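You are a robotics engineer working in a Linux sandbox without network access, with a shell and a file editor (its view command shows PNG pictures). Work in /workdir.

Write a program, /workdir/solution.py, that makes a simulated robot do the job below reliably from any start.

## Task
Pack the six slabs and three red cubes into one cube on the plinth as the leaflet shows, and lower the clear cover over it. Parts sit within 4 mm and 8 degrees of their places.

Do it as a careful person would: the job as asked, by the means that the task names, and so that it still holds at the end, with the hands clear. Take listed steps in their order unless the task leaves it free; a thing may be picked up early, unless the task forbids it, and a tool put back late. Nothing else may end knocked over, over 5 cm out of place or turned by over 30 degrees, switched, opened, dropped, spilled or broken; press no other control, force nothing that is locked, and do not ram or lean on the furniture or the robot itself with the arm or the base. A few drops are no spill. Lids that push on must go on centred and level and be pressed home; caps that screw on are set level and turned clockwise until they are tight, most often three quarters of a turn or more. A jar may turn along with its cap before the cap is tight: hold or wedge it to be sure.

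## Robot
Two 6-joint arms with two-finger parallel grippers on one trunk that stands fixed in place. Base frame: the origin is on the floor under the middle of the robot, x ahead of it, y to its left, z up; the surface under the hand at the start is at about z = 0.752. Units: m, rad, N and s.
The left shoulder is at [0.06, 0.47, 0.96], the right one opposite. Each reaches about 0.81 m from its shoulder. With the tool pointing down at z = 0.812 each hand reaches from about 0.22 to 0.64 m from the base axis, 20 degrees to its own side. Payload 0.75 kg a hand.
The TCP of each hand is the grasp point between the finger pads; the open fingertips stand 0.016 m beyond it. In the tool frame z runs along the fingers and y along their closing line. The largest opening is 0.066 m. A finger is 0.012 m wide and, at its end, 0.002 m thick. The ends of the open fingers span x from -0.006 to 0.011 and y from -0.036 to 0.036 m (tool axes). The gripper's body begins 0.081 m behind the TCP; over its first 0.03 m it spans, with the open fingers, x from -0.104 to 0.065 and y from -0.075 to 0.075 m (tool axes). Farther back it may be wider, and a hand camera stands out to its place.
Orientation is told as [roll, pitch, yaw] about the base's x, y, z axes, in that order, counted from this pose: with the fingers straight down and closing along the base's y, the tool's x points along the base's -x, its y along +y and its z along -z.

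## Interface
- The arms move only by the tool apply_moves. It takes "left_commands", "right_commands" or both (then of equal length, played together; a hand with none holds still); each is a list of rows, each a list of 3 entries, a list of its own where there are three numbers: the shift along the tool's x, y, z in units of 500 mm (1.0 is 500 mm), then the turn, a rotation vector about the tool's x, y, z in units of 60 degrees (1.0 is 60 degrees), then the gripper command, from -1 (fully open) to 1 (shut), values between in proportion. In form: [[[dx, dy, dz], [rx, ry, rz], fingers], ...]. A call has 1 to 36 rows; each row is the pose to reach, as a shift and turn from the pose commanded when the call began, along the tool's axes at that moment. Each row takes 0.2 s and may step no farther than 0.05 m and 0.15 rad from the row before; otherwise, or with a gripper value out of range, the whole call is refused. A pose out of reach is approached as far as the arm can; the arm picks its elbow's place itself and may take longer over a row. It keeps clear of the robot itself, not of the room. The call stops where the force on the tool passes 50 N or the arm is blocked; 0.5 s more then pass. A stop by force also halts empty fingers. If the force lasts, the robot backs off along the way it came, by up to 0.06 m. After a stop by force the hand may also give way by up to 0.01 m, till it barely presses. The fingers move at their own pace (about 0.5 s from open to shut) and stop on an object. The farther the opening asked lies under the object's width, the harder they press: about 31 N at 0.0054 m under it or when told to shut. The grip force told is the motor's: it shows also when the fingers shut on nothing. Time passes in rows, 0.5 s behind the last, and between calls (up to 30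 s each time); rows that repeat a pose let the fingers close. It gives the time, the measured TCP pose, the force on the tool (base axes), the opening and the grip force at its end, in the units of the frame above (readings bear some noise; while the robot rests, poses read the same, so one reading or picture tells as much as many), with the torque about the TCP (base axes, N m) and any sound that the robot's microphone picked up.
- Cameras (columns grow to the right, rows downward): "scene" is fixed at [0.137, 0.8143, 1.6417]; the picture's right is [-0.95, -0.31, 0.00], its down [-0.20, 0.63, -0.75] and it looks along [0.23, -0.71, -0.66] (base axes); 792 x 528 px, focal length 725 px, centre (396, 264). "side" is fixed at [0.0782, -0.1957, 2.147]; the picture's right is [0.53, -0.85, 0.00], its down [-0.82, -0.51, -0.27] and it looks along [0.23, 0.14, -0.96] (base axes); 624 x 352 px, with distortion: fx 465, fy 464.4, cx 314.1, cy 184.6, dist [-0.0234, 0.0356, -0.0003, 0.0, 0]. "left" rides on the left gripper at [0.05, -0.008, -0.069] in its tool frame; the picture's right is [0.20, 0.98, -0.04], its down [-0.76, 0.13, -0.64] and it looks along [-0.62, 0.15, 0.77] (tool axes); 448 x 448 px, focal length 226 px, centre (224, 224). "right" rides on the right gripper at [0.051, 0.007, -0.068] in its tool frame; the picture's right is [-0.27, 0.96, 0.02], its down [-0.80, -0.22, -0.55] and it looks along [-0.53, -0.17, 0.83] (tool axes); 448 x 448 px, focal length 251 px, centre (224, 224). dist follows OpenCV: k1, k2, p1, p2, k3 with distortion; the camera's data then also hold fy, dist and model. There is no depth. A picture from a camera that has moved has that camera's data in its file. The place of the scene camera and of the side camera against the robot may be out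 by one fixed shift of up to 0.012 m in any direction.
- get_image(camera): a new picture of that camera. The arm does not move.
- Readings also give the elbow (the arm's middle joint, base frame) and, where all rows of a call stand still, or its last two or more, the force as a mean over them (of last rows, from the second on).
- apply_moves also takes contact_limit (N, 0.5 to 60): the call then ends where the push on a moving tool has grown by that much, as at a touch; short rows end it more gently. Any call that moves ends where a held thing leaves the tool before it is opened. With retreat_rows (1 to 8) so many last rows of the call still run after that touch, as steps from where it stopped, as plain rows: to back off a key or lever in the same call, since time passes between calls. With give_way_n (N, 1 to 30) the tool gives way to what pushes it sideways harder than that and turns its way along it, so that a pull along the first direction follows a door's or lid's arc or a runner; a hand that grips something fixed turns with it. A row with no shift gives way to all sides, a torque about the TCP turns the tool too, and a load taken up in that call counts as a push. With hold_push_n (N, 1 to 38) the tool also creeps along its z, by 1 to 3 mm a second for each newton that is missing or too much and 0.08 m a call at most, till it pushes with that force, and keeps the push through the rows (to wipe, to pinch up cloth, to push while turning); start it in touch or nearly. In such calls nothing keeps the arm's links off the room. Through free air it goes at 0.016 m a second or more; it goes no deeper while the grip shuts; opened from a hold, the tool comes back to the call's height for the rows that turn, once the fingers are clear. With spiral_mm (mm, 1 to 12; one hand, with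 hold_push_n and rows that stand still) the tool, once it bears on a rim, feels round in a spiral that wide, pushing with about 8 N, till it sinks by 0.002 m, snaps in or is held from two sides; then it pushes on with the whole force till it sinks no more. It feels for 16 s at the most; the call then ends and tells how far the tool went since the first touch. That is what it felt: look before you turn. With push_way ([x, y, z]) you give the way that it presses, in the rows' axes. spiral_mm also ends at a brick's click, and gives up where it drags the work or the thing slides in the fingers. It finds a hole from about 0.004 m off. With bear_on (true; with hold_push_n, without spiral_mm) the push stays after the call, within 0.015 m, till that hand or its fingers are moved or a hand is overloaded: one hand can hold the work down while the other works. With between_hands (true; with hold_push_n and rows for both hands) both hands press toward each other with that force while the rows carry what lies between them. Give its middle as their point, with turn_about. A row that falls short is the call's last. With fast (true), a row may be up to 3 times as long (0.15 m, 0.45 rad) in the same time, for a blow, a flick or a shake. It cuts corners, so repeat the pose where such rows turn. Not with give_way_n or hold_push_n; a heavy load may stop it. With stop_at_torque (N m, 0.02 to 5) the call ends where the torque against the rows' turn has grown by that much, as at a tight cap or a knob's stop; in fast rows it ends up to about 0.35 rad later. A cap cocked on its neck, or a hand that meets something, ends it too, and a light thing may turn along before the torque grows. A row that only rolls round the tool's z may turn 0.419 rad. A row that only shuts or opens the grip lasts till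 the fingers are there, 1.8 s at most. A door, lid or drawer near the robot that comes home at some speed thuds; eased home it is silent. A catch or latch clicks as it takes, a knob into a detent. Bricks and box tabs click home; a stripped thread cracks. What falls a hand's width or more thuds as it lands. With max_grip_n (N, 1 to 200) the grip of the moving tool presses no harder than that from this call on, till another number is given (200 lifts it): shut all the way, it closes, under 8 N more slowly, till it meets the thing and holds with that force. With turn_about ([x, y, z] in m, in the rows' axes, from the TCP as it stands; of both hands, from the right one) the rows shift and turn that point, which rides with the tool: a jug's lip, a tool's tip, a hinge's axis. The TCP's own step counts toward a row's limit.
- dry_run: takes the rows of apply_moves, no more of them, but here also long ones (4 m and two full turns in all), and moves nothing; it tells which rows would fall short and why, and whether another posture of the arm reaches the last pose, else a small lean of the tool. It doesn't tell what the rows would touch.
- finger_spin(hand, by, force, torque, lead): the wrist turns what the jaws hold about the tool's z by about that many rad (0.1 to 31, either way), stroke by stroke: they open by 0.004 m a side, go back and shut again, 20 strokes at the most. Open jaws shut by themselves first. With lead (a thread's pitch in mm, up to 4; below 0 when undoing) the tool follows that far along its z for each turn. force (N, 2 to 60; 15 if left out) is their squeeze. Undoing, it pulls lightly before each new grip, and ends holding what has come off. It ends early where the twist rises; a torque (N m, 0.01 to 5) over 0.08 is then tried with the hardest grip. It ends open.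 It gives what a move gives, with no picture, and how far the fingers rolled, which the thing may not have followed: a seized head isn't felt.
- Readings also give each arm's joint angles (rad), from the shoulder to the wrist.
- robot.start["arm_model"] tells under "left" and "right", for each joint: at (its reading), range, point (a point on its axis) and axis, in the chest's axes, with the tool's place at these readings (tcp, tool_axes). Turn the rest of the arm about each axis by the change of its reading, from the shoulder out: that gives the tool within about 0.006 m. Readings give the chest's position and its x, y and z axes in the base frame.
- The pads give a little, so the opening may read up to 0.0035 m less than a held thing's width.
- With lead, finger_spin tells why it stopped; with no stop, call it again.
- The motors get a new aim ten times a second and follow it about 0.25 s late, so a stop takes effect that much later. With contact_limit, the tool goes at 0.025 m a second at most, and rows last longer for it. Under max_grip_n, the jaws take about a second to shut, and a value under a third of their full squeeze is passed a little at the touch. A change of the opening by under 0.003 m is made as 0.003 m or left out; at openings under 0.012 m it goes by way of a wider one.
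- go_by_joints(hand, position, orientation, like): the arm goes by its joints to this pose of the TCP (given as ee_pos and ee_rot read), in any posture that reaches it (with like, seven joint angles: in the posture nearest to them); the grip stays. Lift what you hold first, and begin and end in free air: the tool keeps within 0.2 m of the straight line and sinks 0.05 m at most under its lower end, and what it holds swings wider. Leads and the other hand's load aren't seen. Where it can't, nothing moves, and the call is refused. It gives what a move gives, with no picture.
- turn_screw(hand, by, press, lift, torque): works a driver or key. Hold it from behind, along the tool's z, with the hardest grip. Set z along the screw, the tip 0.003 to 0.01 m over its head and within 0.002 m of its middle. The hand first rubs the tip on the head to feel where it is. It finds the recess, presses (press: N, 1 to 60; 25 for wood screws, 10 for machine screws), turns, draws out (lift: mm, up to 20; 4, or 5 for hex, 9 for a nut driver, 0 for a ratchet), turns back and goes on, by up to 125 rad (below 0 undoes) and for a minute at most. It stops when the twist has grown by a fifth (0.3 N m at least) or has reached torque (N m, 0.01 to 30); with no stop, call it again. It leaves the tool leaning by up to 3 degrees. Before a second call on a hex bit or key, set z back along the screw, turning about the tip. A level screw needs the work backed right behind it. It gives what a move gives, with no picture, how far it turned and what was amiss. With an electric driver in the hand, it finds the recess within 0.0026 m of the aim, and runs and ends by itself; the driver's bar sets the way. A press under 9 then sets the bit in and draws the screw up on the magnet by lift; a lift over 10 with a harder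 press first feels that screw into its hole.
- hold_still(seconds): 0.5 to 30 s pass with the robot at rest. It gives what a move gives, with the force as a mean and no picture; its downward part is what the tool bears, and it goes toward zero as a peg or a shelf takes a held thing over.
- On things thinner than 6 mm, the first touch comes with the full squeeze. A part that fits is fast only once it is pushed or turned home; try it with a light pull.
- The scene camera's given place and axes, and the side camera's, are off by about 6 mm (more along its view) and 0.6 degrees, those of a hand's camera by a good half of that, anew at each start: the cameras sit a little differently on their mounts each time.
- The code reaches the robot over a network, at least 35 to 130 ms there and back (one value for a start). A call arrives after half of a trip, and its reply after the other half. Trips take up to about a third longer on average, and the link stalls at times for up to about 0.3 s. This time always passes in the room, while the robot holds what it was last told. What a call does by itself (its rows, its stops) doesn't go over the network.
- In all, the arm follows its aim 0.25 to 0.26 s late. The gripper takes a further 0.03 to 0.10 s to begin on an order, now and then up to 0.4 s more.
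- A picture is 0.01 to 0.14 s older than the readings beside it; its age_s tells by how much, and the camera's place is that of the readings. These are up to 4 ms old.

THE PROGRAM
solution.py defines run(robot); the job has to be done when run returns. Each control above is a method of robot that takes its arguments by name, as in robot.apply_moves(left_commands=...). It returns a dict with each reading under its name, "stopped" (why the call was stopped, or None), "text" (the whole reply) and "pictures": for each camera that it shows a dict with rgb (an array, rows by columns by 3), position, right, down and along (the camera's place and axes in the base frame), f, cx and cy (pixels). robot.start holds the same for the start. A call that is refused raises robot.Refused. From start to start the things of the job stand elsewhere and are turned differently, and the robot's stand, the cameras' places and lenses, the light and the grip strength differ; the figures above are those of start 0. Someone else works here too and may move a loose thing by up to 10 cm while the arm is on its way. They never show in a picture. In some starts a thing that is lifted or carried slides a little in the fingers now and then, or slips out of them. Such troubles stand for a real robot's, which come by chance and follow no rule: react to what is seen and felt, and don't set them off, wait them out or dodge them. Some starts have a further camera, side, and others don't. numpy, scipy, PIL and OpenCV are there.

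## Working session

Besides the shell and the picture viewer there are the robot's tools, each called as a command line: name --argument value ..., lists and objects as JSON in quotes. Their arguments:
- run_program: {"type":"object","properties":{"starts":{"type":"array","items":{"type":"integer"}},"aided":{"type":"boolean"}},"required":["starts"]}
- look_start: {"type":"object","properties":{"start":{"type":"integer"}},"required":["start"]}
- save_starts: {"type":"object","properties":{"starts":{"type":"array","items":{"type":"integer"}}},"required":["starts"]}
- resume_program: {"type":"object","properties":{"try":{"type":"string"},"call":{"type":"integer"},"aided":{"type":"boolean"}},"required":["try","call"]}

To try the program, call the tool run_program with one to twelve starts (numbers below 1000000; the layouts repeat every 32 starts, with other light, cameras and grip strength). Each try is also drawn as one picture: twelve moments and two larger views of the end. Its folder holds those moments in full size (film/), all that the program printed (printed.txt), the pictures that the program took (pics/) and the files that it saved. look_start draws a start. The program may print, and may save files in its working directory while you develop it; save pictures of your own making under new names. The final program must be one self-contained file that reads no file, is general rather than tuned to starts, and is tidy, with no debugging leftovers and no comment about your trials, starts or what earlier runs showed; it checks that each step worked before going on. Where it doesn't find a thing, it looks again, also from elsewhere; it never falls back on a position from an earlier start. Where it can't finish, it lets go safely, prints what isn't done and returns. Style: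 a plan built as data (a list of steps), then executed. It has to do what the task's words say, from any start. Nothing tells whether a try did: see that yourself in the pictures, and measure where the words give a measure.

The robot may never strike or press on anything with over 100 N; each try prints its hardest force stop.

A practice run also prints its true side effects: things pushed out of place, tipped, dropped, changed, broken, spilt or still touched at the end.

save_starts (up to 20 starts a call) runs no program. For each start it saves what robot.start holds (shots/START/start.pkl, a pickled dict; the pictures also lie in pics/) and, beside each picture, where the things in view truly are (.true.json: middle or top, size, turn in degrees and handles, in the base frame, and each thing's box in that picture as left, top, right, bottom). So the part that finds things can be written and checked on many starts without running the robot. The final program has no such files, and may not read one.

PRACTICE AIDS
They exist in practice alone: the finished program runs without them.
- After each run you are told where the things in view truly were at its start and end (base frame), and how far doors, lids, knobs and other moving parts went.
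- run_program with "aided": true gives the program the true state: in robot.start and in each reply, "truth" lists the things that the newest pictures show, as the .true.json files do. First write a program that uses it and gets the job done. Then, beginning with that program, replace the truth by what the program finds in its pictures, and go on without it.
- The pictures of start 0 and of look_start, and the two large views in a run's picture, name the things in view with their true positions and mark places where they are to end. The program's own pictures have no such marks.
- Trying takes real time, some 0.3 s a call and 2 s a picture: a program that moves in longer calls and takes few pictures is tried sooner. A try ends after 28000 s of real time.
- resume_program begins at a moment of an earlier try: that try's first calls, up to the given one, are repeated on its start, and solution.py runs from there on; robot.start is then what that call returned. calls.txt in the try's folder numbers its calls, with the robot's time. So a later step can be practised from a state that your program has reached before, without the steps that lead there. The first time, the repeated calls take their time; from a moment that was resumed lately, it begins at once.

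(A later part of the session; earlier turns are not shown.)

```bash
cd /workdir && ls && wc -l src/*.py && cat src/f_job.py
```

```text
__pycache__
dev
exp
mont.py
pics
runs
shots
solution.py
src
src_009
src_010
src_012
src_014
src_015
src_016
src_017
src_020
src_022
start0
tmp
  192 src/a_geometry.py
  228 src/b_belief.py
  476 src/c_vision.py
  155 src/d_arm.py
  406 src/e_worker.py
  410 src/f_job.py
 1867 total
# --------------------------------------------------------------------------------------- job

# A part's place is given by its lowest cell and its cells along x, y and z. It goes there by
# waypoints: down beside its neighbours, then over to them. The fingers reach "depth" down its sides.
Part = namedtuple("Part", "colour corner cells depth way")

LEAFLET = [
    Part("cream", (1, 0, 0), (2, 2, 1), 14, ((-3, 3, 8, 1.5), (-3, 3, 0, 3), (1, -1, 0, 3))),
    Part("red", (0, 0, 0), (1, 1, 1), 13, ((-6, 3, 9, 2), (1.5, 3, 7, 1.2), (1.5, 3, 0, 3), (0.5, -1, 0, 3))),
    Part("red", (1, 1, 1), (1, 1, 1), 14, ((-0.7, 0.7, 3, 3), (-0.7, 0.7, 1, 0.9))),
    Part("green", (1, 2, 0), (2, 1, 2), 16, ((-3, 7, 9, 2), (-3, -1.5, 7, 1.2), (-3, -1.5, 0, 3), (1, -0.5, 0, 3))),
    Part("blue", (0, 1, 0), (1, 2, 2), 16, ((-7, 6, 9, 2), (1.5, -1.5, 7, 1.4), (1.5, -1.5, 0, 3))),
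    Part("cream", (0, 1, 2), (2, 2, 1), 14, ((0.5, -0.5, 3, 3), (0.5, -0.5, 1, 0.9))),
    Part("green", (0, 0, 1), (2, 1, 2), 16, ((0.5, -8, 18, 2), (0.5, -4, 3, 3), (0.5, -0.3, 1, 0.9))),
    Part("blue", (2, 0, 1), (1, 2, 2), 16, ((8, -6, 18, 2), (4, -3, 3, 3), (0.4, -0.4, 1, 0.9))),
    Part("red", (2, 2, 2), (1, 1, 1), 7, ((4, 4, 13.5, 3), (0.5, 0.5, 13.5, 0.9))),
]
UPPER = [part for part in LEAFLET if part.corner[2] + part.cells[2] == 3]
CORE = LEAFLET[2]  # hidden and shut in by the others in the end
NEARLY = (11 * MM, 18 * DEG)  # a part no farther than this from its place can be pushed home

# The plinth's ways are planned in paces. The higher the cover is pushed, the fewer are made at a time.
PACE = 6 * MM
PACES_AT_HEIGHT = {12 * MM: 9, 24 * MM: 5, 38 * MM: 3}


class Job(Worker):
    def __init__(self, robot):
        super().__init__(robot)
        self.plinth, self.cover = self.scene.plinth, self.scene.cover
        self.origin, self.nudged = None, []
        self.calibrated = self.drawn = self.closed = self.centred = False

    def survey(self):
        if not self.calibrated:
            for arm in self.arms:
                arm.go_by_joints(arm.rest)
            for arm in self.arms:
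                self.use(arm)
                self.calibrate()
                for x, y, distance, heading in ((0.46, 0.2, 0.34, 30), (0.54, 0.14, 0.27, -40), (0.53, 0.27, 0.27, 100),
                                                (0.38, 0.27, 0.28, 20), (0.39, 0.12, 0.28, 10), (0.42, 0.01, 0.28, 40)):
                    self.look_at(np.array([x, y * arm.sign, self.floor()]), distance, heading * DEG)
            self.calibrated = True
        self.find_all()
        self.search("board")
        self.origin = self.plinth.place()

    def surveyed(self):
        return self.origin is not None

    def calibrate(self):
        """Finds how the hand's camera sits from where it sees the fingers, against the leaflet.

        A glint on a finger can mislead, so the fit that suits most of the pictures is kept.
        """
        arm, shots, results = self.arm, [], []
        for yaw, roll, opening in ((22, 0, 0.4), (12, 30, 0.55), (5, 0, 0.7), (12, -30, 0.85), (12, 0, 1)):
            ahead = rotation(-yaw * DEG * arm.sign * Z) @ rotation(-35 * DEG * Y) @ rotation(roll * DEG * Z)
            arm.move(pose((0.52, 0.1 * arm.sign - 0.04, self.floor() + 0.21), ahead @ FINGERS_DOWN))
            arm.set_opening(opening * WIDEST)
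            shots.append((finger_shape(arm.opening), View(self.picture(), arm)))
        before = self.belief.state()
        for first, depth in itertools.product(range(len(shots)), (-2, -1, 0, 1, 2)):
            arm.camera.correct(depth * arm.depthwise)
            merit = 0
            for arm.fingers.shape, view in shots[first:] + shots[:first]:
                state = self.belief.state()
                match, = self.scene.match(view, [arm.fingers])
                merit += match.found
                if match.found < 0.82:
                    self.belief.restore(state)
            results.append((merit, self.belief.state()))
            self.belief.restore(before)
        self.belief.restore(max(results, key=lambda result: result[0])[1])
        trace("calibrate", arm, results)

    def sliding_room(self, shifts):
        """For shifts of the plinth: how far it stays from other things, and a toll for coming too near."""
        rim = np.vstack([np.linspace(a, b, 12) for _, a, b in sides(self.plinth.half())]) - 6 * MM * Z
        rims = carry(self.plinth.place(), rim) + shifts[:, None]
        rooms = self.scene.clearance(rims, [self.plinth] + self.on_plinth())
        return rooms, 6 * (np.maximum(10 * MM - rooms, 0) / (5 * MM)) ** 2

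    def slide_route(self, prices):
        """The plinth's best way, by two straight legs, to a place; "prices" rates the places."""
        place, shifts = self.plinth.place(), grid(np.arange(-45, 46), np.arange(-25, 26), (0,)) * PACE
        rooms, tolls = self.sliding_room(shifts)
        ends = prices(place[:3, 3] + shifts) + (np.maximum(0.02 - rooms, 0) / 0.01) ** 2
        routes = []
        for index in np.argsort(ends + 5 * norm(shifts, axis=1))[:40]:
            bends = np.vstack([shifts[index], shifts[::3]])
            ways = np.concatenate([np.linspace(0 * bends, bends, 15), np.linspace(bends, shifts[index], 15)])
            cells = np.int32(np.round(ways / PACE))
            legs = np.repeat([norm(bends, axis=1), norm(bends - shifts[index], axis=1)], 15, 0) / 15
            costs = 5 * (legs * (1 + tolls[(cells + (45, 25, 0)) @ (51, 1, 0)])).sum(0) + ends[index]
            costs[0] -= 0.05
            routes.append((costs.min(), [bends[costs.argmin()], shifts[index]]))
        return [moved(place, shift) for shift in min(routes, key=lambda route: route[0])[1]]

    def on_plinth(self):
        inward = inverse(self.plinth.place())
        return [body for body in self.scene.known() if body.kind not in FLAT and body is not self.held
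                and (abs(inward @ body.place())[:2, 3] < self.plinth.half()[:2] + 8 * MM).all()]

    def draw_plinth(self):
        """Slides the plinth, held by its rim, to where both hands can work on it upright."""
        def prices(spots):
            reach = np.max([norm((spots - arm.shoulder)[:, :2], axis=1) + 0.015 * arm.sign for arm in self.arms], 0)
            return (np.maximum(reach - 0.545, 0) / 0.015) ** 2 + (np.maximum(0.345 - spots[:, 0], 0) / 0.018) ** 2

        self.inspect(self.plinth)
        self.find_all()
        for body in self.on_plinth():
            self.set_aside(body)
        route = self.slide_route(prices)
        trace("route", route)
        stops = [inverse(self.table.place()) @ moved(start, share * (end - start)[:3, 3])
                 for start, end in zip([self.plinth.place()] + route, route) for share in (0.33, 0.67, 1)]
        seats = [(stop, 60 * norm(stop - stops[-1])) for stop in stops]
        grip = self.choose([self.plinth], lambda _: seats, self.table, RIM_HEIGHT)
        if not grip:
            return self.make_room([self.plinth])
        self.take(grip)
        way = [*itertools.takewhile(lambda stop: stop is not grip.seat, stops), grip.seat]
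        self.arm.move(*(self.table.place() @ stop @ inverse(self.plinth.value) for stop in way), step=8 * MM)
        self.plinth.loosen(4 * LOOSE)
        self.let_go(self.table)
        self.plinth.pin([2, 3, 4], twist(self.plinth.value, grip.seat)[2:5], [0.3 * MM, 0.1 * DEG, 0.1 * DEG])
        self.drawn = self.inspect(self.plinth) and norm(twist(self.plinth.place(), route[-1])[:2]) < 15 * MM

    def plinth_drawn(self):
        return self.drawn

    def make_room(self, bodies):
        """Sets aside the loose thing that is nearest to one of these bodies."""
        def distance(other):
            return min(norm((other.place() - body.place())[:2, 3]) - body.half()[0] - other.half()[0]
                       for body in bodies)

        loose = [body for body in self.scene.known() if body.kind not in FLAT and body not in bodies + self.on_plinth()]
        if not any(self.set_aside(body) for body in sorted(loose, key=distance) if distance(body) < 0.05):
            raise Setback(f"there is no way to take the {bodies[0].kind} thing")

    def seat(self, part):
        """The pose of a part's place, in the plinth's frame."""
        middle = (np.array(part.corner) + np.array(part.cells) / 2 - (1.5, 1.5, 0)) * CELL
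        middle[2] += PLINTH_HEIGHT / 2 - RIM_HEIGHT
        return pose(middle * self.scene.size.value, rotation(90 * DEG * Z * (part.cells[0] < part.cells[1])))

    def misfit(self, body, seat):
        """The shift and turn from a seat on the plinth to a body, in the plinth's axes."""
        place, form = inverse(self.plinth.place()) @ body.place(), FORMS[body.kind][0]
        return min((twist(seat @ pose(axes=turn), place) for turn in body.fitting_turns(form)), key=norm)

    def occupant(self, part, shift=3.5 * MM, turn=6.5 * DEG):
        """The body that is in a part's place, within these limits, or None."""
        for body in self.on_plinth():
            if body.kind == part.colour and body.missed < 2:
                miss = self.misfit(body, self.seat(part))
                if norm(miss[:3]) < shift and norm(miss[3:]) < turn:
                    return body
        return None

    def packed(self, part):
        """Once the cube is whole, a part that stands out a little is left to be squared up."""
        return (self.closed or bool(self.occupant(part))
                or all(self.occupant(other, 6 * MM, 9 * DEG) for other in LEAFLET))

    def lay_flat(self, body, seat):
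        """Takes in that a body lies level, at the height of a seat."""
        body.pin([2, 3, 4], -self.misfit(body, seat)[2:5], [0.4 * MM, 0.3 * DEG, 0.3 * DEG])
        body.freedom = LEVEL

    def audit(self, body):
        """Looks anew at all that is on the plinth, and notes which parts lie flat or are wedged."""
        for other in self.on_plinth():
            other.attach(self.plinth)
            other.loosen(other.wander(0.7))
        self.plinth.loosen(self.plinth.wander(1))
        self.inspect(body, 3, carry(self.plinth.place(), (0.02 + 0.004 * len(self.on_plinth())) * Z))
        occupants = {part: self.occupant(part, *NEARLY) for part in LEAFLET}
        for part, other in occupants.items():
            if other and other.freedom is LOOSE:
                miss = self.misfit(other, self.seat(part))
                if part.corner[2] or abs(miss[2]) < 1.8 * MM and norm(miss[3:5]) * other.half()[0] < 1.2 * MM:
                    self.lay_flat(other, self.seat(part))
        lowest = {part: other for part, other in occupants.items()
                  if other and other.freedom is not LOOSE and part.corner[2] == 0}
        full = sum(part.cells[0] * part.cells[1] for part in lowest if self.packed(part)) == 9
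        for part, other in lowest.items():
            if full and other.freedom is LEVEL:
                other.loosen(other.wander(0.5))
                other.pin([0, 1, 5], -self.misfit(other, self.seat(part))[[0, 1, 5]], [0.5 * MM, 0.5 * MM, 0.5 * DEG])
            other.freedom = WEDGED if full else LEVEL
        if all(occupants.values()):
            occupants[CORE].reset(self.seat(CORE), WEDGED)
        trace("audit", self)

    def nudge(self, part, axis):
        """Pushes a part along one of the plinth's axes into its place; tells if there was a way to."""
        body = self.occupant(part, *NEARLY)
        miss = self.misfit(body, self.seat(part))
        self.nudged.append((part, axis))
        shift = np.eye(3)[axis] * (np.copysign(0.2 * MM, miss[axis]) - miss[axis])
        if not self.shove(body, self.plinth.place() @ moved(body.value, shift, -miss[3:]), 15 * MM, body):
            return False
        self.audit(body)
        return True

    def grip_for(self, bodies, seat, depth, drop=0):
        """The best grip that takes one of the bodies to a seat on the plinth without turning it over, or None."""
        def seats(body):
            return [(seat @ pose(axes=turn), 0) for turn in body.fitting_turns(FORMS[body.kind][0]) if turn[2, 2] == 1]

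        return self.choose(bodies, seats, self.plinth, depth, drop)

    def pack(self, part):
        """Puts a part in its place, or does the next thing that this needs."""
        self.find_all()
        earlier = [self.occupant(other) for other in LEAFLET[:LEAFLET.index(part)]]
        if not all(earlier) or self.packed(part):
            return
        near = self.occupant(part, *NEARLY)
        if near and near.freedom is LEVEL:
            axis = abs(self.misfit(near, self.seat(part))[:2]).argmax()
            if any(self.nudge(*push) for push in self.bulges() + [(part, axis)]):
                return
        strays = sorted(set(self.on_plinth()) - set(earlier), key=lambda body: -body.place()[2, 3])
        spare = strays or [body for body in self.scene.known(part.colour) if body not in earlier]
        grip = None
        if len(strays) < 2 and spare[0].kind == part.colour:
            grip = self.grip_for(spare, self.seat(part), part.depth * MM, (part.way[-1][2] + 2) * MM)
        if not grip:
            return any(self.set_aside(body) for body in spare) or self.make_room(spare)
        self.take(grip)
        tops = [(inverse(self.plinth.place()) @ body.place())[2, 3] + body.half()[2] for body in earlier]
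        foot = self.seat(part)[2, 3] - grip.body.half()[2]
        clear = max(max(tops + [0]) - foot, 8 * MM) / MM + 7
        if not self.place(grip.seat, self.plinth, [(*part.way[0][:2], clear, 1.5), *part.way]):
            raise Setback("the part caught on something")
        if part.corner[2] == 0:
            self.arm.sink(2.5 * MM)
        self.let_go(self.plinth)
        grip.body.correct(np.r_[-part.way[-1][2] * MM * Z, 0, 0, 0])
        self.audit(grip.body)

    def bulges(self):
        """The upper parts that stand out of the cube, the worst first, each with the axis."""
        found = {}
        for part, axis in itertools.product(UPPER, (0, 1)):
            if body := self.occupant(part, *NEARLY):
                corners = carry(inverse(self.plinth.place()) @ body.place(), body.corners())
                allowed = (1.9 + 0.3 * self.nudged.count((part, axis)) ** 3) * MM
                found[part, axis] = abs(corners[:, axis]).max() - 1.5 * CELL * self.scene.size.value[0] - allowed
        return [push for push in sorted(found, key=found.get, reverse=True) if found[push] > 0]

    def square_up(self):
        self.nudge(*self.bulges()[0])

    def squared(self):
        return self.closed or not self.bulges()

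    def cover_seat(self):
        return pose((PLINTH_HEIGHT + COVER_HEIGHT) / 2 * Z * self.scene.size.value)

    def lower_cover(self):
        self.closed = False
        self.find_all()
        if not all(map(self.packed, LEAFLET)):
            return
        parts = {part: self.occupant(part, *NEARLY) for part in LEAFLET}
        corners = np.vstack([carry(body.value, body.corners()) for body in parts.values()])
        middle = (corners.min(0) + corners.max(0)) / 2
        grip = self.grip_for([self.cover], self.cover_seat(), 14 * MM)
        if not grip:
            return self.set_aside(self.cover) or self.make_room([self.cover])
        self.take(grip)
        top = (3 * CELL - RIM_HEIGHT) * self.scene.size.value[2] / MM
        entry = [(*middle[:2] / MM, top + rise, tolerance)
                 for rise, tolerance in ((21, 2), (8, 3), (4, 0.9), (0, 0.99), (-4, 0.99))]
        inside = [(*middle[:2] / MM / 2, height, tolerance, 10)
                  for height, tolerance in ((top - 17, 1.6), (top - 31, 2), (14, 2.2))]
        way = entry + inside + [(0, 0, 0.5, 1.6)]
        if not any(self.place(grip.seat, self.plinth, way) for _ in range(2)):
            raise Setback("the cover caught on something")
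        self.arm.sink(2.5 * MM)
        self.let_go(self.plinth)
        self.sighted.clear()
        self.audit(self.cover)
        for part in UPPER:
            parts[part].missed += 2 * (parts[part] not in self.sighted)
        self.closed = self.cover_sits(5 * MM) and all(map(self.packed, LEAFLET))
        self.centred = self.cover_sits(1.8 * MM)
        if self.closed:
            self.lay_flat(self.cover, self.cover_seat())

    def cover_sits(self, shift):
        miss = self.misfit(self.cover, self.cover_seat())
        return not self.cover.missed and norm(miss[:2]) < shift and abs(miss[2]) < 3 * MM and norm(miss[3:]) < 5 * DEG

    def covered(self):
        return self.closed and self.cover_sits(7 * MM)

    def stretches(self):
        """Pushes square to the plinth's sides that shorten its way back, the best first: shift and height."""
        place, cells = self.plinth.place(), np.arange(-45, 46)
        shifts = grid(cells, cells, (0,)) @ place[:3, :3].T * PACE
        tolls = self.sliding_room(shifts)[1].reshape(91, 91)
        left = norm(shifts - (self.origin - place)[:3, 3], axis=1).reshape(91, 91) / PACE
        left += np.maximum(left - 4, 0) ** 4
        for _ in range(90):
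            left = np.minimum(left, 1 + cv2.erode(left + tolls, cv2.getStructuringElement(cv2.MORPH_CROSS, (3, 3))))
        options = []
        for (ahead, _, _), (height, most) in itertools.product(sides(0), PACES_AT_HEIGHT.items()):
            way = tuple(np.int32(45 + np.outer(ahead[:2], np.arange(most) + 1)))
            gains = left[45, 45] - left[way] - tolls[way].cumsum() - height / 0.05
            options += [(gain, place[:3, :3] @ ahead * paces * PACE, height) for paces, gain in enumerate(gains, 1)]
        return [option[1:] for option in sorted(options, key=lambda option: -option[0]) if option[0] > 0]

    def return_plinth(self):
        """Pushes the plinth one stretch of the way back. Pushed at its foot, the cover holds the parts flush."""
        self.search("plinth")
        turn = np.clip(twist(self.plinth.place(), self.origin)[5], -5 * DEG, 5 * DEG)
        self.centred, give = False, 7 * MM
        for shift, height in self.stretches():
            goal = moved(resting(self.cover), shift + give * unit(shift), turn * Z)
            if self.shove(self.cover, goal, height, self.plinth):
                self.cover.loosen(self.cover.wander(2))
                return self.audit(self.cover)
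        raise Setback("there is no room to push the plinth")

    def plinth_returned(self):
        if not self.surveyed():
            return False
        miss = twist(self.plinth.place(), self.origin)
        return norm(miss[:2]) < (43 if self.centred else 37) * MM and abs(miss[5]) < 28 * DEG

    def centre_cover(self):
        """The fingers shut toward where the knob belongs, lest they shove the cover against the parts."""
        miss = self.misfit(self.cover, self.cover_seat())
        seat = moved(self.cover.value, -miss[:3], -miss[3:])
        grip = self.choose([self.cover], lambda _: [(seat, 0)], self.plinth, 14 * MM)
        if not grip:
            raise Setback("the cover's knob is out of reach")
        aside = -miss[:3] @ (seat @ grip.hold)[:3, 1] * Y
        self.take(grip._replace(hold=grip.hold @ pose(aside)), 1 * MM)
        self.cover.correct(np.r_[aside, 0, 0, 0])
        self.look()
        self.scene.fit_held([self.view], self.cover)
        self.steer(lambda: self.plinth.place() @ seat @ inverse(self.cover.value), self.cover.value[:3, 3], 1 * MM)
        self.let_go(self.plinth)
        self.audit(self.cover)
        self.centred = self.cover_sits(2.3 * MM)

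    def cover_centred(self):
        return self.centred

    def recover(self):
        """After a setback: frees the hand and sees what became of the work."""
        if self.held:
            self.free_hand()
        if self.drawn and self.search("plinth") and self.on_plinth():
            self.audit(self.plinth)

    def withdraw(self):
        if self.held:
            self.free_hand()
        self.use(None)


# A step is given up after so many "tries". If it is "vital", the job then ends.
Step = namedtuple("Step", "name action done details tries vital", defaults=((), 10, True))

PLAN = [
    Step("find the things of the job", Job.survey, Job.surveyed, tries=3),
    Step("draw the plinth into reach", Job.draw_plinth, Job.plinth_drawn, vital=False),
    *(Step(f"pack the {part.colour} part at cell {part.corner}", Job.pack, Job.packed, (part,)) for part in LEAFLET),
    Step("square up the cube", Job.square_up, Job.squared, tries=16, vital=False),
    Step("lower the cover over the cube", Job.lower_cover, Job.covered),
    Step("push the plinth back to where it stood", Job.return_plinth, Job.plinth_returned, tries=9, vital=False),
    Step("centre the cover", Job.centre_cover, Job.cover_centred, tries=3, vital=False),
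]


def run(robot):
    """Always works at the first step that is not done, so that what came undone is mended."""
    job, tries, upset = Job(robot), {step: step.tries for step in PLAN}, False

    def undone():
        return [step for step in PLAN if not step.done(job, *step.details)]

    while (step := next((step for step in undone() if tries[step] or step.vital), None)) and tries[step]:
        tries[step] -= 1
        trace("step", job, step)
        try:
            if upset:
                job.recover()
            upset = False
            if not step.done(job, *step.details):
                step.action(job, *step.details)
        except (Setback, robot.Refused) as setback:
            print(f"Setback in '{step.name}': {setback}")
            upset = True
    left = [step.name for step in undone()]
    try:
        job.withdraw()
    except (Setback, robot.Refused):
        left.append("take the hands clear")
    print("Not done: " + "; ".join(left) if left else "The cube is packed and covered.")
```

```bash
cd /workdir && cat src/e_worker.py
```

```text
# ---------------------------------------------------------------------------------- handling

# "hold" is the tool's pose in the body's frame, "seat" the body's pose where it is to go.
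Grip = namedtuple("Grip", "arm body hold width opening seat")
LEANS = np.array([0, 10, -10, 18, -18, 25, -25, 32, -32, 38, -38, 45, -45]) * DEG
SAG = 3.5 * MM  # so far the hand may hang below its aim, as a rule
# An offset from a seat, how far beside it the held body may be, and how far below it (all in mm).
Waypoint = namedtuple("Waypoint", "x y z tolerance sag", defaults=(SAG / MM,))


def resting(body):
    """A body's pose, set level if it nearly is."""
    place = body.place()
    tilt = np.cross(place[:3, 2], Z)
    return moved(place, turn=tilt) if norm(tilt) < 5 * DEG else place


def holds(body, depth):
    """Ways to take a body from above: the tool's pose in its frame, the width taken, a price."""
    half, scale = body.half(), body.size.value[0]
    for yaw in np.arange(0, 360, 15 if body.kind == "cover" else 90) * DEG:
        along, across, _ = rotation(yaw * Z).T
        if body.kind == "cover":
            spots, width = [body.shape.patch[0] * scale], 2 * KNOB_RADIUS * scale
        elif body.kind == "plinth":
            width = (PLINTH_HALF - RECESS_HALF) * scale
            spots = [half * Z + sign * across * (half[0] - width / 2) for sign in (-1, 1)]
        else:
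            spots, width = [half * Z], 2 * abs(across) @ half
        offsets = {"cover": (0,), "plinth": (0, -18, 18)}.get(body.kind, (0, -4, 4))
        for spot, offset, lean in itertools.product(spots, offsets, LEANS):
            axes = rotation(yaw * Z) @ rotation(lean * Y) @ FINGERS_DOWN
            rise = PAD_HALF * (np.cos(lean) + abs(np.sin(lean))) - depth
            pad = axes @ (PAD_MIDDLE, 0, FINGERTIP - PAD_HALF)
            knob = unit(body.shape.solids[0, 0]) @ axes
            if body.kind != "cover" or abs(knob[1]) < 0.1 and knob[2] < -0.15:
                yield pose(spot + offset * MM * along + rise * Z - pad, axes), width, 0.15 * bool(offset)


def pushes(body, ahead, height):
    """Ways to push a body along one of its axes: the tool's pose in its frame and a price.

    The fingers lean away so that their tips touch. Only a low body may be met at its upper edge.
    """
    half = body.half()
    for side, lean in itertools.product((-1, 1), np.arange(-15, 45, 5) * DEG):
        overhang = np.tan(np.arctan(FLARE[side]) - lean)
        if overhang < -0.04 or height > half[2]:
            gap = max(0, overhang) * (2 * half[2] - height)
            spot = (height - half[2]) * Z - ahead * (abs(ahead) @ half + gap)
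            axes = rotation(heading_of(ahead) * Z) @ rotation(-lean * Y) @ FINGERS_DOWN * (-side, -side, 1)
            tip = axes @ (PAD_MIDDLE + side * PAD_HALF, 0, FINGERTIP)
            yield pose(spot - tip, axes), 4 * max(0, overhang + 0.09)


class Worker:
    """Looks at things, takes them and sets them down."""

    def __init__(self, robot):
        self.robot, self.belief = robot, Belief()
        self.arms = [Arm(robot, self.belief, side) for side in ("left", "right")]
        self.scene = Scene(self.belief)
        self.table = self.scene.table
        self.arm = self.view = self.held = self.width = None
        self.failed, self.seen, self.sighted = [], {}, set()

    def floor(self):
        return self.table.place()[2, 3]

    def picture(self):
        return self.robot.get_image(camera=self.arm.side)["pictures"][self.arm.side]

    def look(self, sought=None):
        """Takes a picture with the working hand and returns the bodies seen in it."""
        self.scene.sought = sought
        picture = self.picture()
        self.arm.follow(camera_pose(picture) @ inverse(self.arm.bracket))
        trace("picture", self, picture)
        self.view = View(picture, self.arm)
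        self.seen = self.scene.track(self.view)
        self.sighted.update(self.seen)
        trace("looked", self, picture)
        return self.seen

    def use(self, arm):
        """Changes the working hand; the other one waits at its side."""
        if self.arm not in (None, arm):
            self.travel(self.arm.rest)
        self.arm = arm
        if arm:
            arm.settle()

    def travel(self, goal):
        """Goes up, across at a height that clears everything, and down to a pose."""
        arm, start = self.arm, self.arm.tool.place()
        hull = arm.hull(arm.opening)
        if self.held:
            hull = np.vstack([hull, carry(self.held.value, grid(*[np.linspace(-1, 1, 5)] * 3) * self.held.half())])
        ends = [(end, carry(end, hull)[:, 2].min()) for end in (start, goal)]
        for height in self.floor() + np.arange(65, 200, 10) * MM:
            up, over = (arm.drawn_in(moved(end, max(0, height - bottom) * Z)) for end, bottom in ends)
            raised = arm.line(up, arm.linkage.angles, np.inf)[-1]
            way = [arm.linkage.forward(angles + arm.linkage.value)[0] for angles in arm.line(over, raised, 15 * MM)]
            if self.scene.clearance(np.vstack([carry(tool, hull) for tool in way]), [self.held]) > 14 * MM:
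                break
        arm.move(up, over, goal)

    def look_at(self, point, distance, heading, sought=None):
        """Looks at a point from above, over the fingers. "heading" counts from the arm's own direction."""
        arm = self.arm
        outward = unit((point - arm.shoulder) * (X + Y))
        for farther, lean in itertools.product((0, 0.03, 0.07), np.arange(0, 55, 6) * DEG):
            sight = carry(arm.bracket, unit(np.array([0, -0.5, 1])) * (distance + farther))
            axes = (rotation(np.cross(outward, Z) * lean)
                    @ rotation((np.arctan2(outward[1], outward[0]) + heading * arm.sign) * Z) @ FINGERS_DOWN)
            goal = pose(point - axes @ sight, axes)
            if arm.reaches(goal) and self.scene.clearance(carry(goal, arm.hull(WIDEST))) > 12 * MM:
                self.travel(goal)
                if arm.grip > -1:
                    arm.set_opening(WIDEST)
                return self.look(sought)
        return []

    def nearer_arm(self, point):
        return min(self.arms, key=lambda arm: norm(point - arm.shoulder) - 0.12 * (arm is self.arm))

    def inspect(self, body, times=2, middle=None):
        """Looks at a body, or at a point near it, from several sides; tells if it was seen so often."""
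        distance = 0.145 + norm(body.half()) if middle is None else 0.19
        middle = body.place()[:3, 3] if middle is None else middle
        self.use(self.nearer_arm(middle))
        turned = heading_of(-self.arm.tool.place()[:3, 0]) - heading_of(middle - self.arm.shoulder)
        heading = np.clip((turned * self.arm.sign + np.pi) % (2 * np.pi) - np.pi, -2.4, 2.4)
        for turn in np.array([0, 70, 140, 210]) * DEG:
            times -= body in self.look_at(middle, distance, heading - np.copysign(turn, heading))
            if not times or body.missed > 2:
                break
        return not times

    def search(self, kind):
        """Looks round till all things of a kind were seen from several sides; tells if they were."""
        bodies = [body for body in self.scene.bodies if body.kind == kind]
        outlooks = [(spot, heading) for heading in (40, -50, 120)
                    for spot in grid((0.3, 0.43, 0.55), np.linspace(-0.34, 0.34, 5), (self.floor(),))]
        for count in range(60):
            for body in bodies:
                if body.known and (body.missed or len(body.seen_from) < 3):
                    self.inspect(body)
                    body.known, body.missed = body.missed < 2 and len(body.seen_from) >= 2, 0
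            lost = [body.place()[:3, 3] for body in bodies if not body.known]
            if not lost:
                return True
            last = np.r_[np.clip(lost[0][:2], (0.27, -0.4), (0.58, 0.4)), self.floor()]
            outlooks.sort(key=lambda outlook: norm(outlook[0] - last) + 0.2 * (outlook[1] == 120))
            spot, heading = outlooks.pop(0) if count % 4 > 1 else (last, (20 + 70 * count + 130) % 260 - 130)
            self.use(self.nearer_arm(spot))
            self.look_at(spot, 0.26, heading * DEG, kind)
        return False

    def find_all(self):
        for kind in KIT:
            if kind != "board" and not self.search(kind):
                raise Setback(f"a {kind} thing is not to be found")

    def choose(self, bodies, seats, parent, depth, drop=0):
        """The best grip that takes one of the bodies to one of its seats in a parent frame, or None."""
        options, floor = [], self.floor()
        for arm, body in itertools.product(self.arms, bodies):
            start = resting(body)
            ends = [(seat, price, parent.place() @ moved(seat, drop * Z)) for seat, price in seats(body)]
            for hold, width, cost in holds(body, depth):
                tool = start @ hold
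                if arm.stretch(tool) < 0.98:
                    cost += 15 * max(0, arm.stretch(tool) - 0.94) + 3 * (1 + tool[2, 2]) + self.reluctance(arm, tool)
                    for seat, price, place in ends:
                        end = place @ hold
                        if end[2, 2] < (-0.4 if body.kind == "cover" else -0.6) and arm.stretch(end) < 0.96:
                            price += cost + 6 * (1 + end[2, 2]) + 25 * max(0, arm.stretch(end) - 0.92)
                            options.append((price, Grip(arm, body, hold, width, None, seat), tool, end))
        least, best = np.inf, None
        for cost, grip, tool, end in sorted(options, key=lambda option: option[0]):
            if cost > least:
                break
            last_room = self.room(grip.arm, end, grip.width + 6 * MM, [grip.body])
            if last_room < 0.5 * MM:
                continue
            overlap = max(0, 1 * MM - self.room(grip.arm, end, grip.width - 8 * MM, [grip.body]))
            cost += 3 * MM / min(last_room, 4 * MM) - 3 / 4 + overlap / (3 * MM)
            for gap, price in ((7 * MM, 0), (4.5 * MM, 1)):
                room = self.room(grip.arm, tool, grip.width + 2 * gap, [grip.body], (0, 0.015, 0.03, 0.06))
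                price += cost + 4 * MM / np.clip(room, 1e-6, 6 * MM) - 4 / 6
                if room > 0.8 * MM and price < least and grip.arm.reaches(tool) and grip.arm.reaches(end):
                    least, best = price, grip._replace(opening=grip.width + 2 * gap)
                    trace("best", self, best, tool, end, price)
        trace("grip", best)
        return best

    def reluctance(self, arm, tool):
        """The price for changing hands, and for having failed lately at about this pose."""
        failures = sum(norm(twist(tool, other) * (60, 60, 60, 3, 3, 3)) < 1 for other in self.failed)
        return 0.3 * (arm is not self.arm) + 2 * failures

    def room(self, arm, tool, opening, ignored, backs=(0,)):
        """How far a hand at a pose, or drawn back from it, stays from the table and from other bodies."""
        hull = np.vstack([carry(tool, arm.hull(opening)) - back * tool[:3, 2] for back in backs])
        return min(self.scene.clearance(hull, ignored), hull[:, 2].min() - self.floor() - 2 * MM)

    def steer(self, goal, point, tolerance, work=(), sag=SAG):
        """Looks and trims till a point of the tool is at its place or is held up; returns what is left to go.

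        Of the bodies given as the work, one at least has to be seen meanwhile.
        """
        held_up = aside = 0
        for tries_left in range(5, -1, -1):
            if not any(self.look().keys() & work or not work for _ in range(3)):
                raise Setback("the work is not where it was")
            here = carry(self.arm.tool.place(), point)
            miss = carry(goal(), point) - here
            trace("steer", miss, twist(self.arm.tool.place(), goal())[3:])
            before, aside = aside, norm(miss[:2])
            if aside > 15 * MM:
                raise Setback("the work has moved")
            there = np.hypot(aside, 0.6 * min(miss[2] + 0.5 * MM, 0)) < tolerance and -3.2 * MM < miss[2] < sag
            held_up = held_up + 1 if miss[2] < -3.2 * MM or aside > max(2.2 * MM, 0.8 * before) else 0
            if there or miss[2] < -8 * MM or held_up == 3 or not tries_left:
                return miss
            if aside > 8.5 * MM:
                self.arm.move(goal(), step=6 * MM)
            else:
                self.arm.trim(here, miss, sag)

    def take(self, grip, tolerance=2 * MM):
        """Comes down on a body, watching it, and shuts the fingers on it."""
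        arm, body, tip = grip.arm, grip.body, FINGERTIP * Z
        planned = resting(body) @ grip.hold

        def goal(back):
            tool = resting(body) @ grip.hold
            if body.missed or not body.known or norm(twist(planned, tool) * (1, 1, 1, 0.05, 0.05, 0.05)) > 15 * MM:
                raise Setback(f"the {body.kind} thing is no longer where it was")
            return tool @ pose(-back * Z)

        self.use(arm)
        self.failed.append(planned)
        self.travel(goal(60 * MM))
        self.look()
        arm.set_opening(grip.opening)
        arm.move(goal(24 * MM), step=12 * MM)
        self.steer(lambda: goal(24 * MM), tip, 2 * MM, [body])
        arm.move(goal(0), step=8 * MM)
        miss = self.steer(lambda: goal(0), tip, tolerance)
        if miss[2] < -5 * MM:
            raise Setback("the fingers landed on something")
        body.freedom = body.full_freedom
        if miss[2] < -1 * MM or body.kind in FLAT:
            arm.sink(-miss[2] + 3 * MM * (body.kind in FLAT))
        arm.set_opening(0)
        trace("gripped", grip, arm.opening)
        if not -6 * MM < arm.opening - grip.width < 3 * MM:
            arm.set_opening(grip.opening)
            raise Setback("the fingers did not get it square")
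        self.held, self.width, self.failed = body, arm.opening, []
        body.attach(arm.tool)
        body.loosen(GRASP)

    def sits_well(self, first, second):
        """Carries the held body to two poses of the tool in free air, and sees how it sits in the fingers."""
        self.travel(first)
        self.look()
        view = self.view
        self.arm.move(second)
        self.look()
        return self.scene.fit_held([view, self.view], self.held) > 0.6

    def let_go(self, parent, gap=4 * MM):
        """Opens the fingers a little and draws them out."""
        arm, body = self.arm, self.held
        body.attach(parent)
        self.held = None
        arm.set_opening(arm.opening + 3.5 * MM)
        arm.set_opening(self.width + 2 * gap + 2 * MM)
        body.loosen(body.wander(1))
        arm.move(moved(arm.tool.place(), 30 * MM * Z), step=8 * MM)

    def place(self, seat, parent, way):
        """Leads the held body to a seat by waypoints.

        Fine stretches are made by trimming alone. Tells if it got there without catching on anything.
        """
        arm, body = self.arm, self.held
        work = [] if parent is self.table else [parent] + self.scene.riders(parent)

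        def goal(offset):
            return parent.place() @ moved(seat, np.array(offset) * MM) @ inverse(body.value)

        if not self.sits_well(*(goal(way[0][:3] + rise * Z) for rise in (28, 12))) and work:
            raise Setback(f"the {body.kind} thing sits askew in the fingers")
        for *offset, tolerance, sag in itertools.starmap(Waypoint, way):
            foot = carry(body.value, -(abs(seat[2, :3]) @ body.half()) * seat[2, :3])
            if tolerance >= 1:
                arm.move(goal(offset), step=7 * MM)
            for other in work:
                other.loosen(other.wander(1 if other is parent and other in self.seen else 0.3))
            if self.steer(lambda: goal(offset), foot, tolerance * MM, work, sag * MM)[2] < -3.5 * MM:
                return False
        return True

    def free_seats(self, body, form):
        """Poses on free spots of the table in which a body stands as this shape does, with prices."""
        spots = grid((0.25, 0.28, 0.31, 0.34), np.r_[-0.3:-0.11:0.03, 0.12:0.31:0.03], (0,))
        rooms = self.scene.clearance(carry(self.table.place(), spots)[:, None] + np.outer((0.005, 0.04), Z), [body])
        prices = (0.08 / np.clip(rooms - norm(form.half[:2]), 1e-3, 0.08)) ** 2 + abs(spots[:, 1]) - 3 * spots[:, 0]
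        best = [np.where(spots[:, 1] * sign > 0, prices, np.inf).argmin() for sign in (-1, 1)]
        return [(pose(spots[index] + form.half * body.size.value * Z, rotation(yaw * Z) @ turn), prices[index])
                for index in best for yaw in np.array([0, 45, 90, 135]) * DEG for turn in body.fitting_turns(form)]

    def set_down(self, seat):
        self.place(seat, self.table, [(0, 0, 14, 5), (0, 0, 0, 5)])
        self.arm.sink(3 * MM)
        self.let_go(self.table)

    def grip_to_table(self, body, seats):
        return self.choose([body], lambda _: seats, self.table, 13 * MM)

    def can_right(self, body, seat):
        """Whether a fallen body could be turned the usual way up from a seat on the table."""
        value, body.value = body.value, inverse(body.ground()) @ self.table.place() @ seat
        grip = self.grip_to_table(body, self.free_seats(body, FORMS[body.kind][0]))
        body.value = value
        return bool(grip)

    def set_aside(self, body):
        """Puts a body on a free spot of the table; tells if there was a way to.

        A fallen body is turned the usual way up, or else brought to where that can be done.
        """
        form = FORMS[body.kind][0]
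        grip = self.grip_to_table(body, self.free_seats(body, form))
        if not grip and body.shape is not form:
            form = body.shape
            seats = [(seat, price) for seat, price in self.free_seats(body, form) if self.can_right(body, seat)]
            grip = self.grip_to_table(body, seats)
        if grip:
            self.take(grip)
            self.set_down(body.upright(form, grip.seat))
            self.inspect(body)
        return bool(grip)

    def free_hand(self):
        """Sets down what the hand still holds, or notes that it has lost it."""
        def price(option):
            tool = self.table.place() @ option[0] @ inverse(body.value)
            return option[1] + 100 * (not arm.reaches(tool) or self.room(arm, tool, self.width, [body]) < 0)

        arm, body = self.arm, self.held
        arm.set_opening(0)
        body.seen_from = []
        if arm.opening < self.width - 4 * MM:
            body.attach(self.table)
            self.held = None
        elif self.scene.footing(body) < 8 * MM:
            self.let_go(self.table)
        else:
            self.set_down(min(self.free_seats(body, body.shape), key=price)[0])

    def shove(self, body, goal, height, load):
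        """Pushes a body to a pose with both fingertips, so high up on a side; tells if there was a way to.

        The load is what slides: the body itself or the one that bears it.
        """
        start = pose(body.place()[:3, 3], goal[:3, :3])
        shift, riders, options = (goal - start)[:3, 3] * (X + Y), self.scene.riders(load), []
        ahead = np.round(unit(shift) @ goal[:3, :3])
        opening = min(2 * abs(np.cross(ahead, Z)) @ body.half() - 14 * MM, 48 * MM)
        for arm, (hold, cost) in itertools.product(self.arms, pushes(body, ahead, height)):
            behind = moved(hold, -10 * MM * ahead)
            ready, touch, end, back = start @ behind, start @ hold, goal @ hold, goal @ behind
            if arm.reaches(ready, 0.4) and arm.reaches(end, 0.4):
                room = min(self.room(arm, ready, opening, []), self.room(arm, touch, opening, [body] + riders),
                           self.room(arm, end, opening, [load] + riders),
                           self.scene.clearance(carry(touch, arm.bulk())) - 7 * MM)
                if room > 2 * MM:
                    cost += 0.01 / min(room, 0.01) + end[2, 2] + self.reluctance(arm, ready)
                    options.append((cost, arm, ready, end, back))
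        if not options:
            return False
        arm, ready, end, back = min(options, key=lambda option: option[0])[1:]
        trace("shove", arm.side, body.kind, shift * 1e3, twist(body.place(), goal)[5] / DEG, height, ready[:3, 2] * 100)
        self.use(arm)
        self.travel(moved(ready, 60 * MM * Z))
        arm.set_opening(opening)
        arm.move(ready, step=10 * MM)
        if norm(self.steer(lambda: ready, FINGERTIP * Z, 2 * MM)) > 5 * MM:
            self.failed.append(ready)
            raise Setback("the hand did not get behind it")
        try:
            arm.move(end, step=2.5 * MM)
        finally:
            pushed = max(0, norm(shift) - (end - arm.tool.place())[:3, 3] @ unit(shift))
            load.correct(np.r_[pushed * unit(shift) @ load.ground()[:3, :3], 0, 0, 0])
            load.loosen(load.wander(1 + pushed / 0.02))
        arm.move(back, step=8 * MM)
        arm.move(moved(back, 30 * MM * Z), step=8 * MM)
        return True
```

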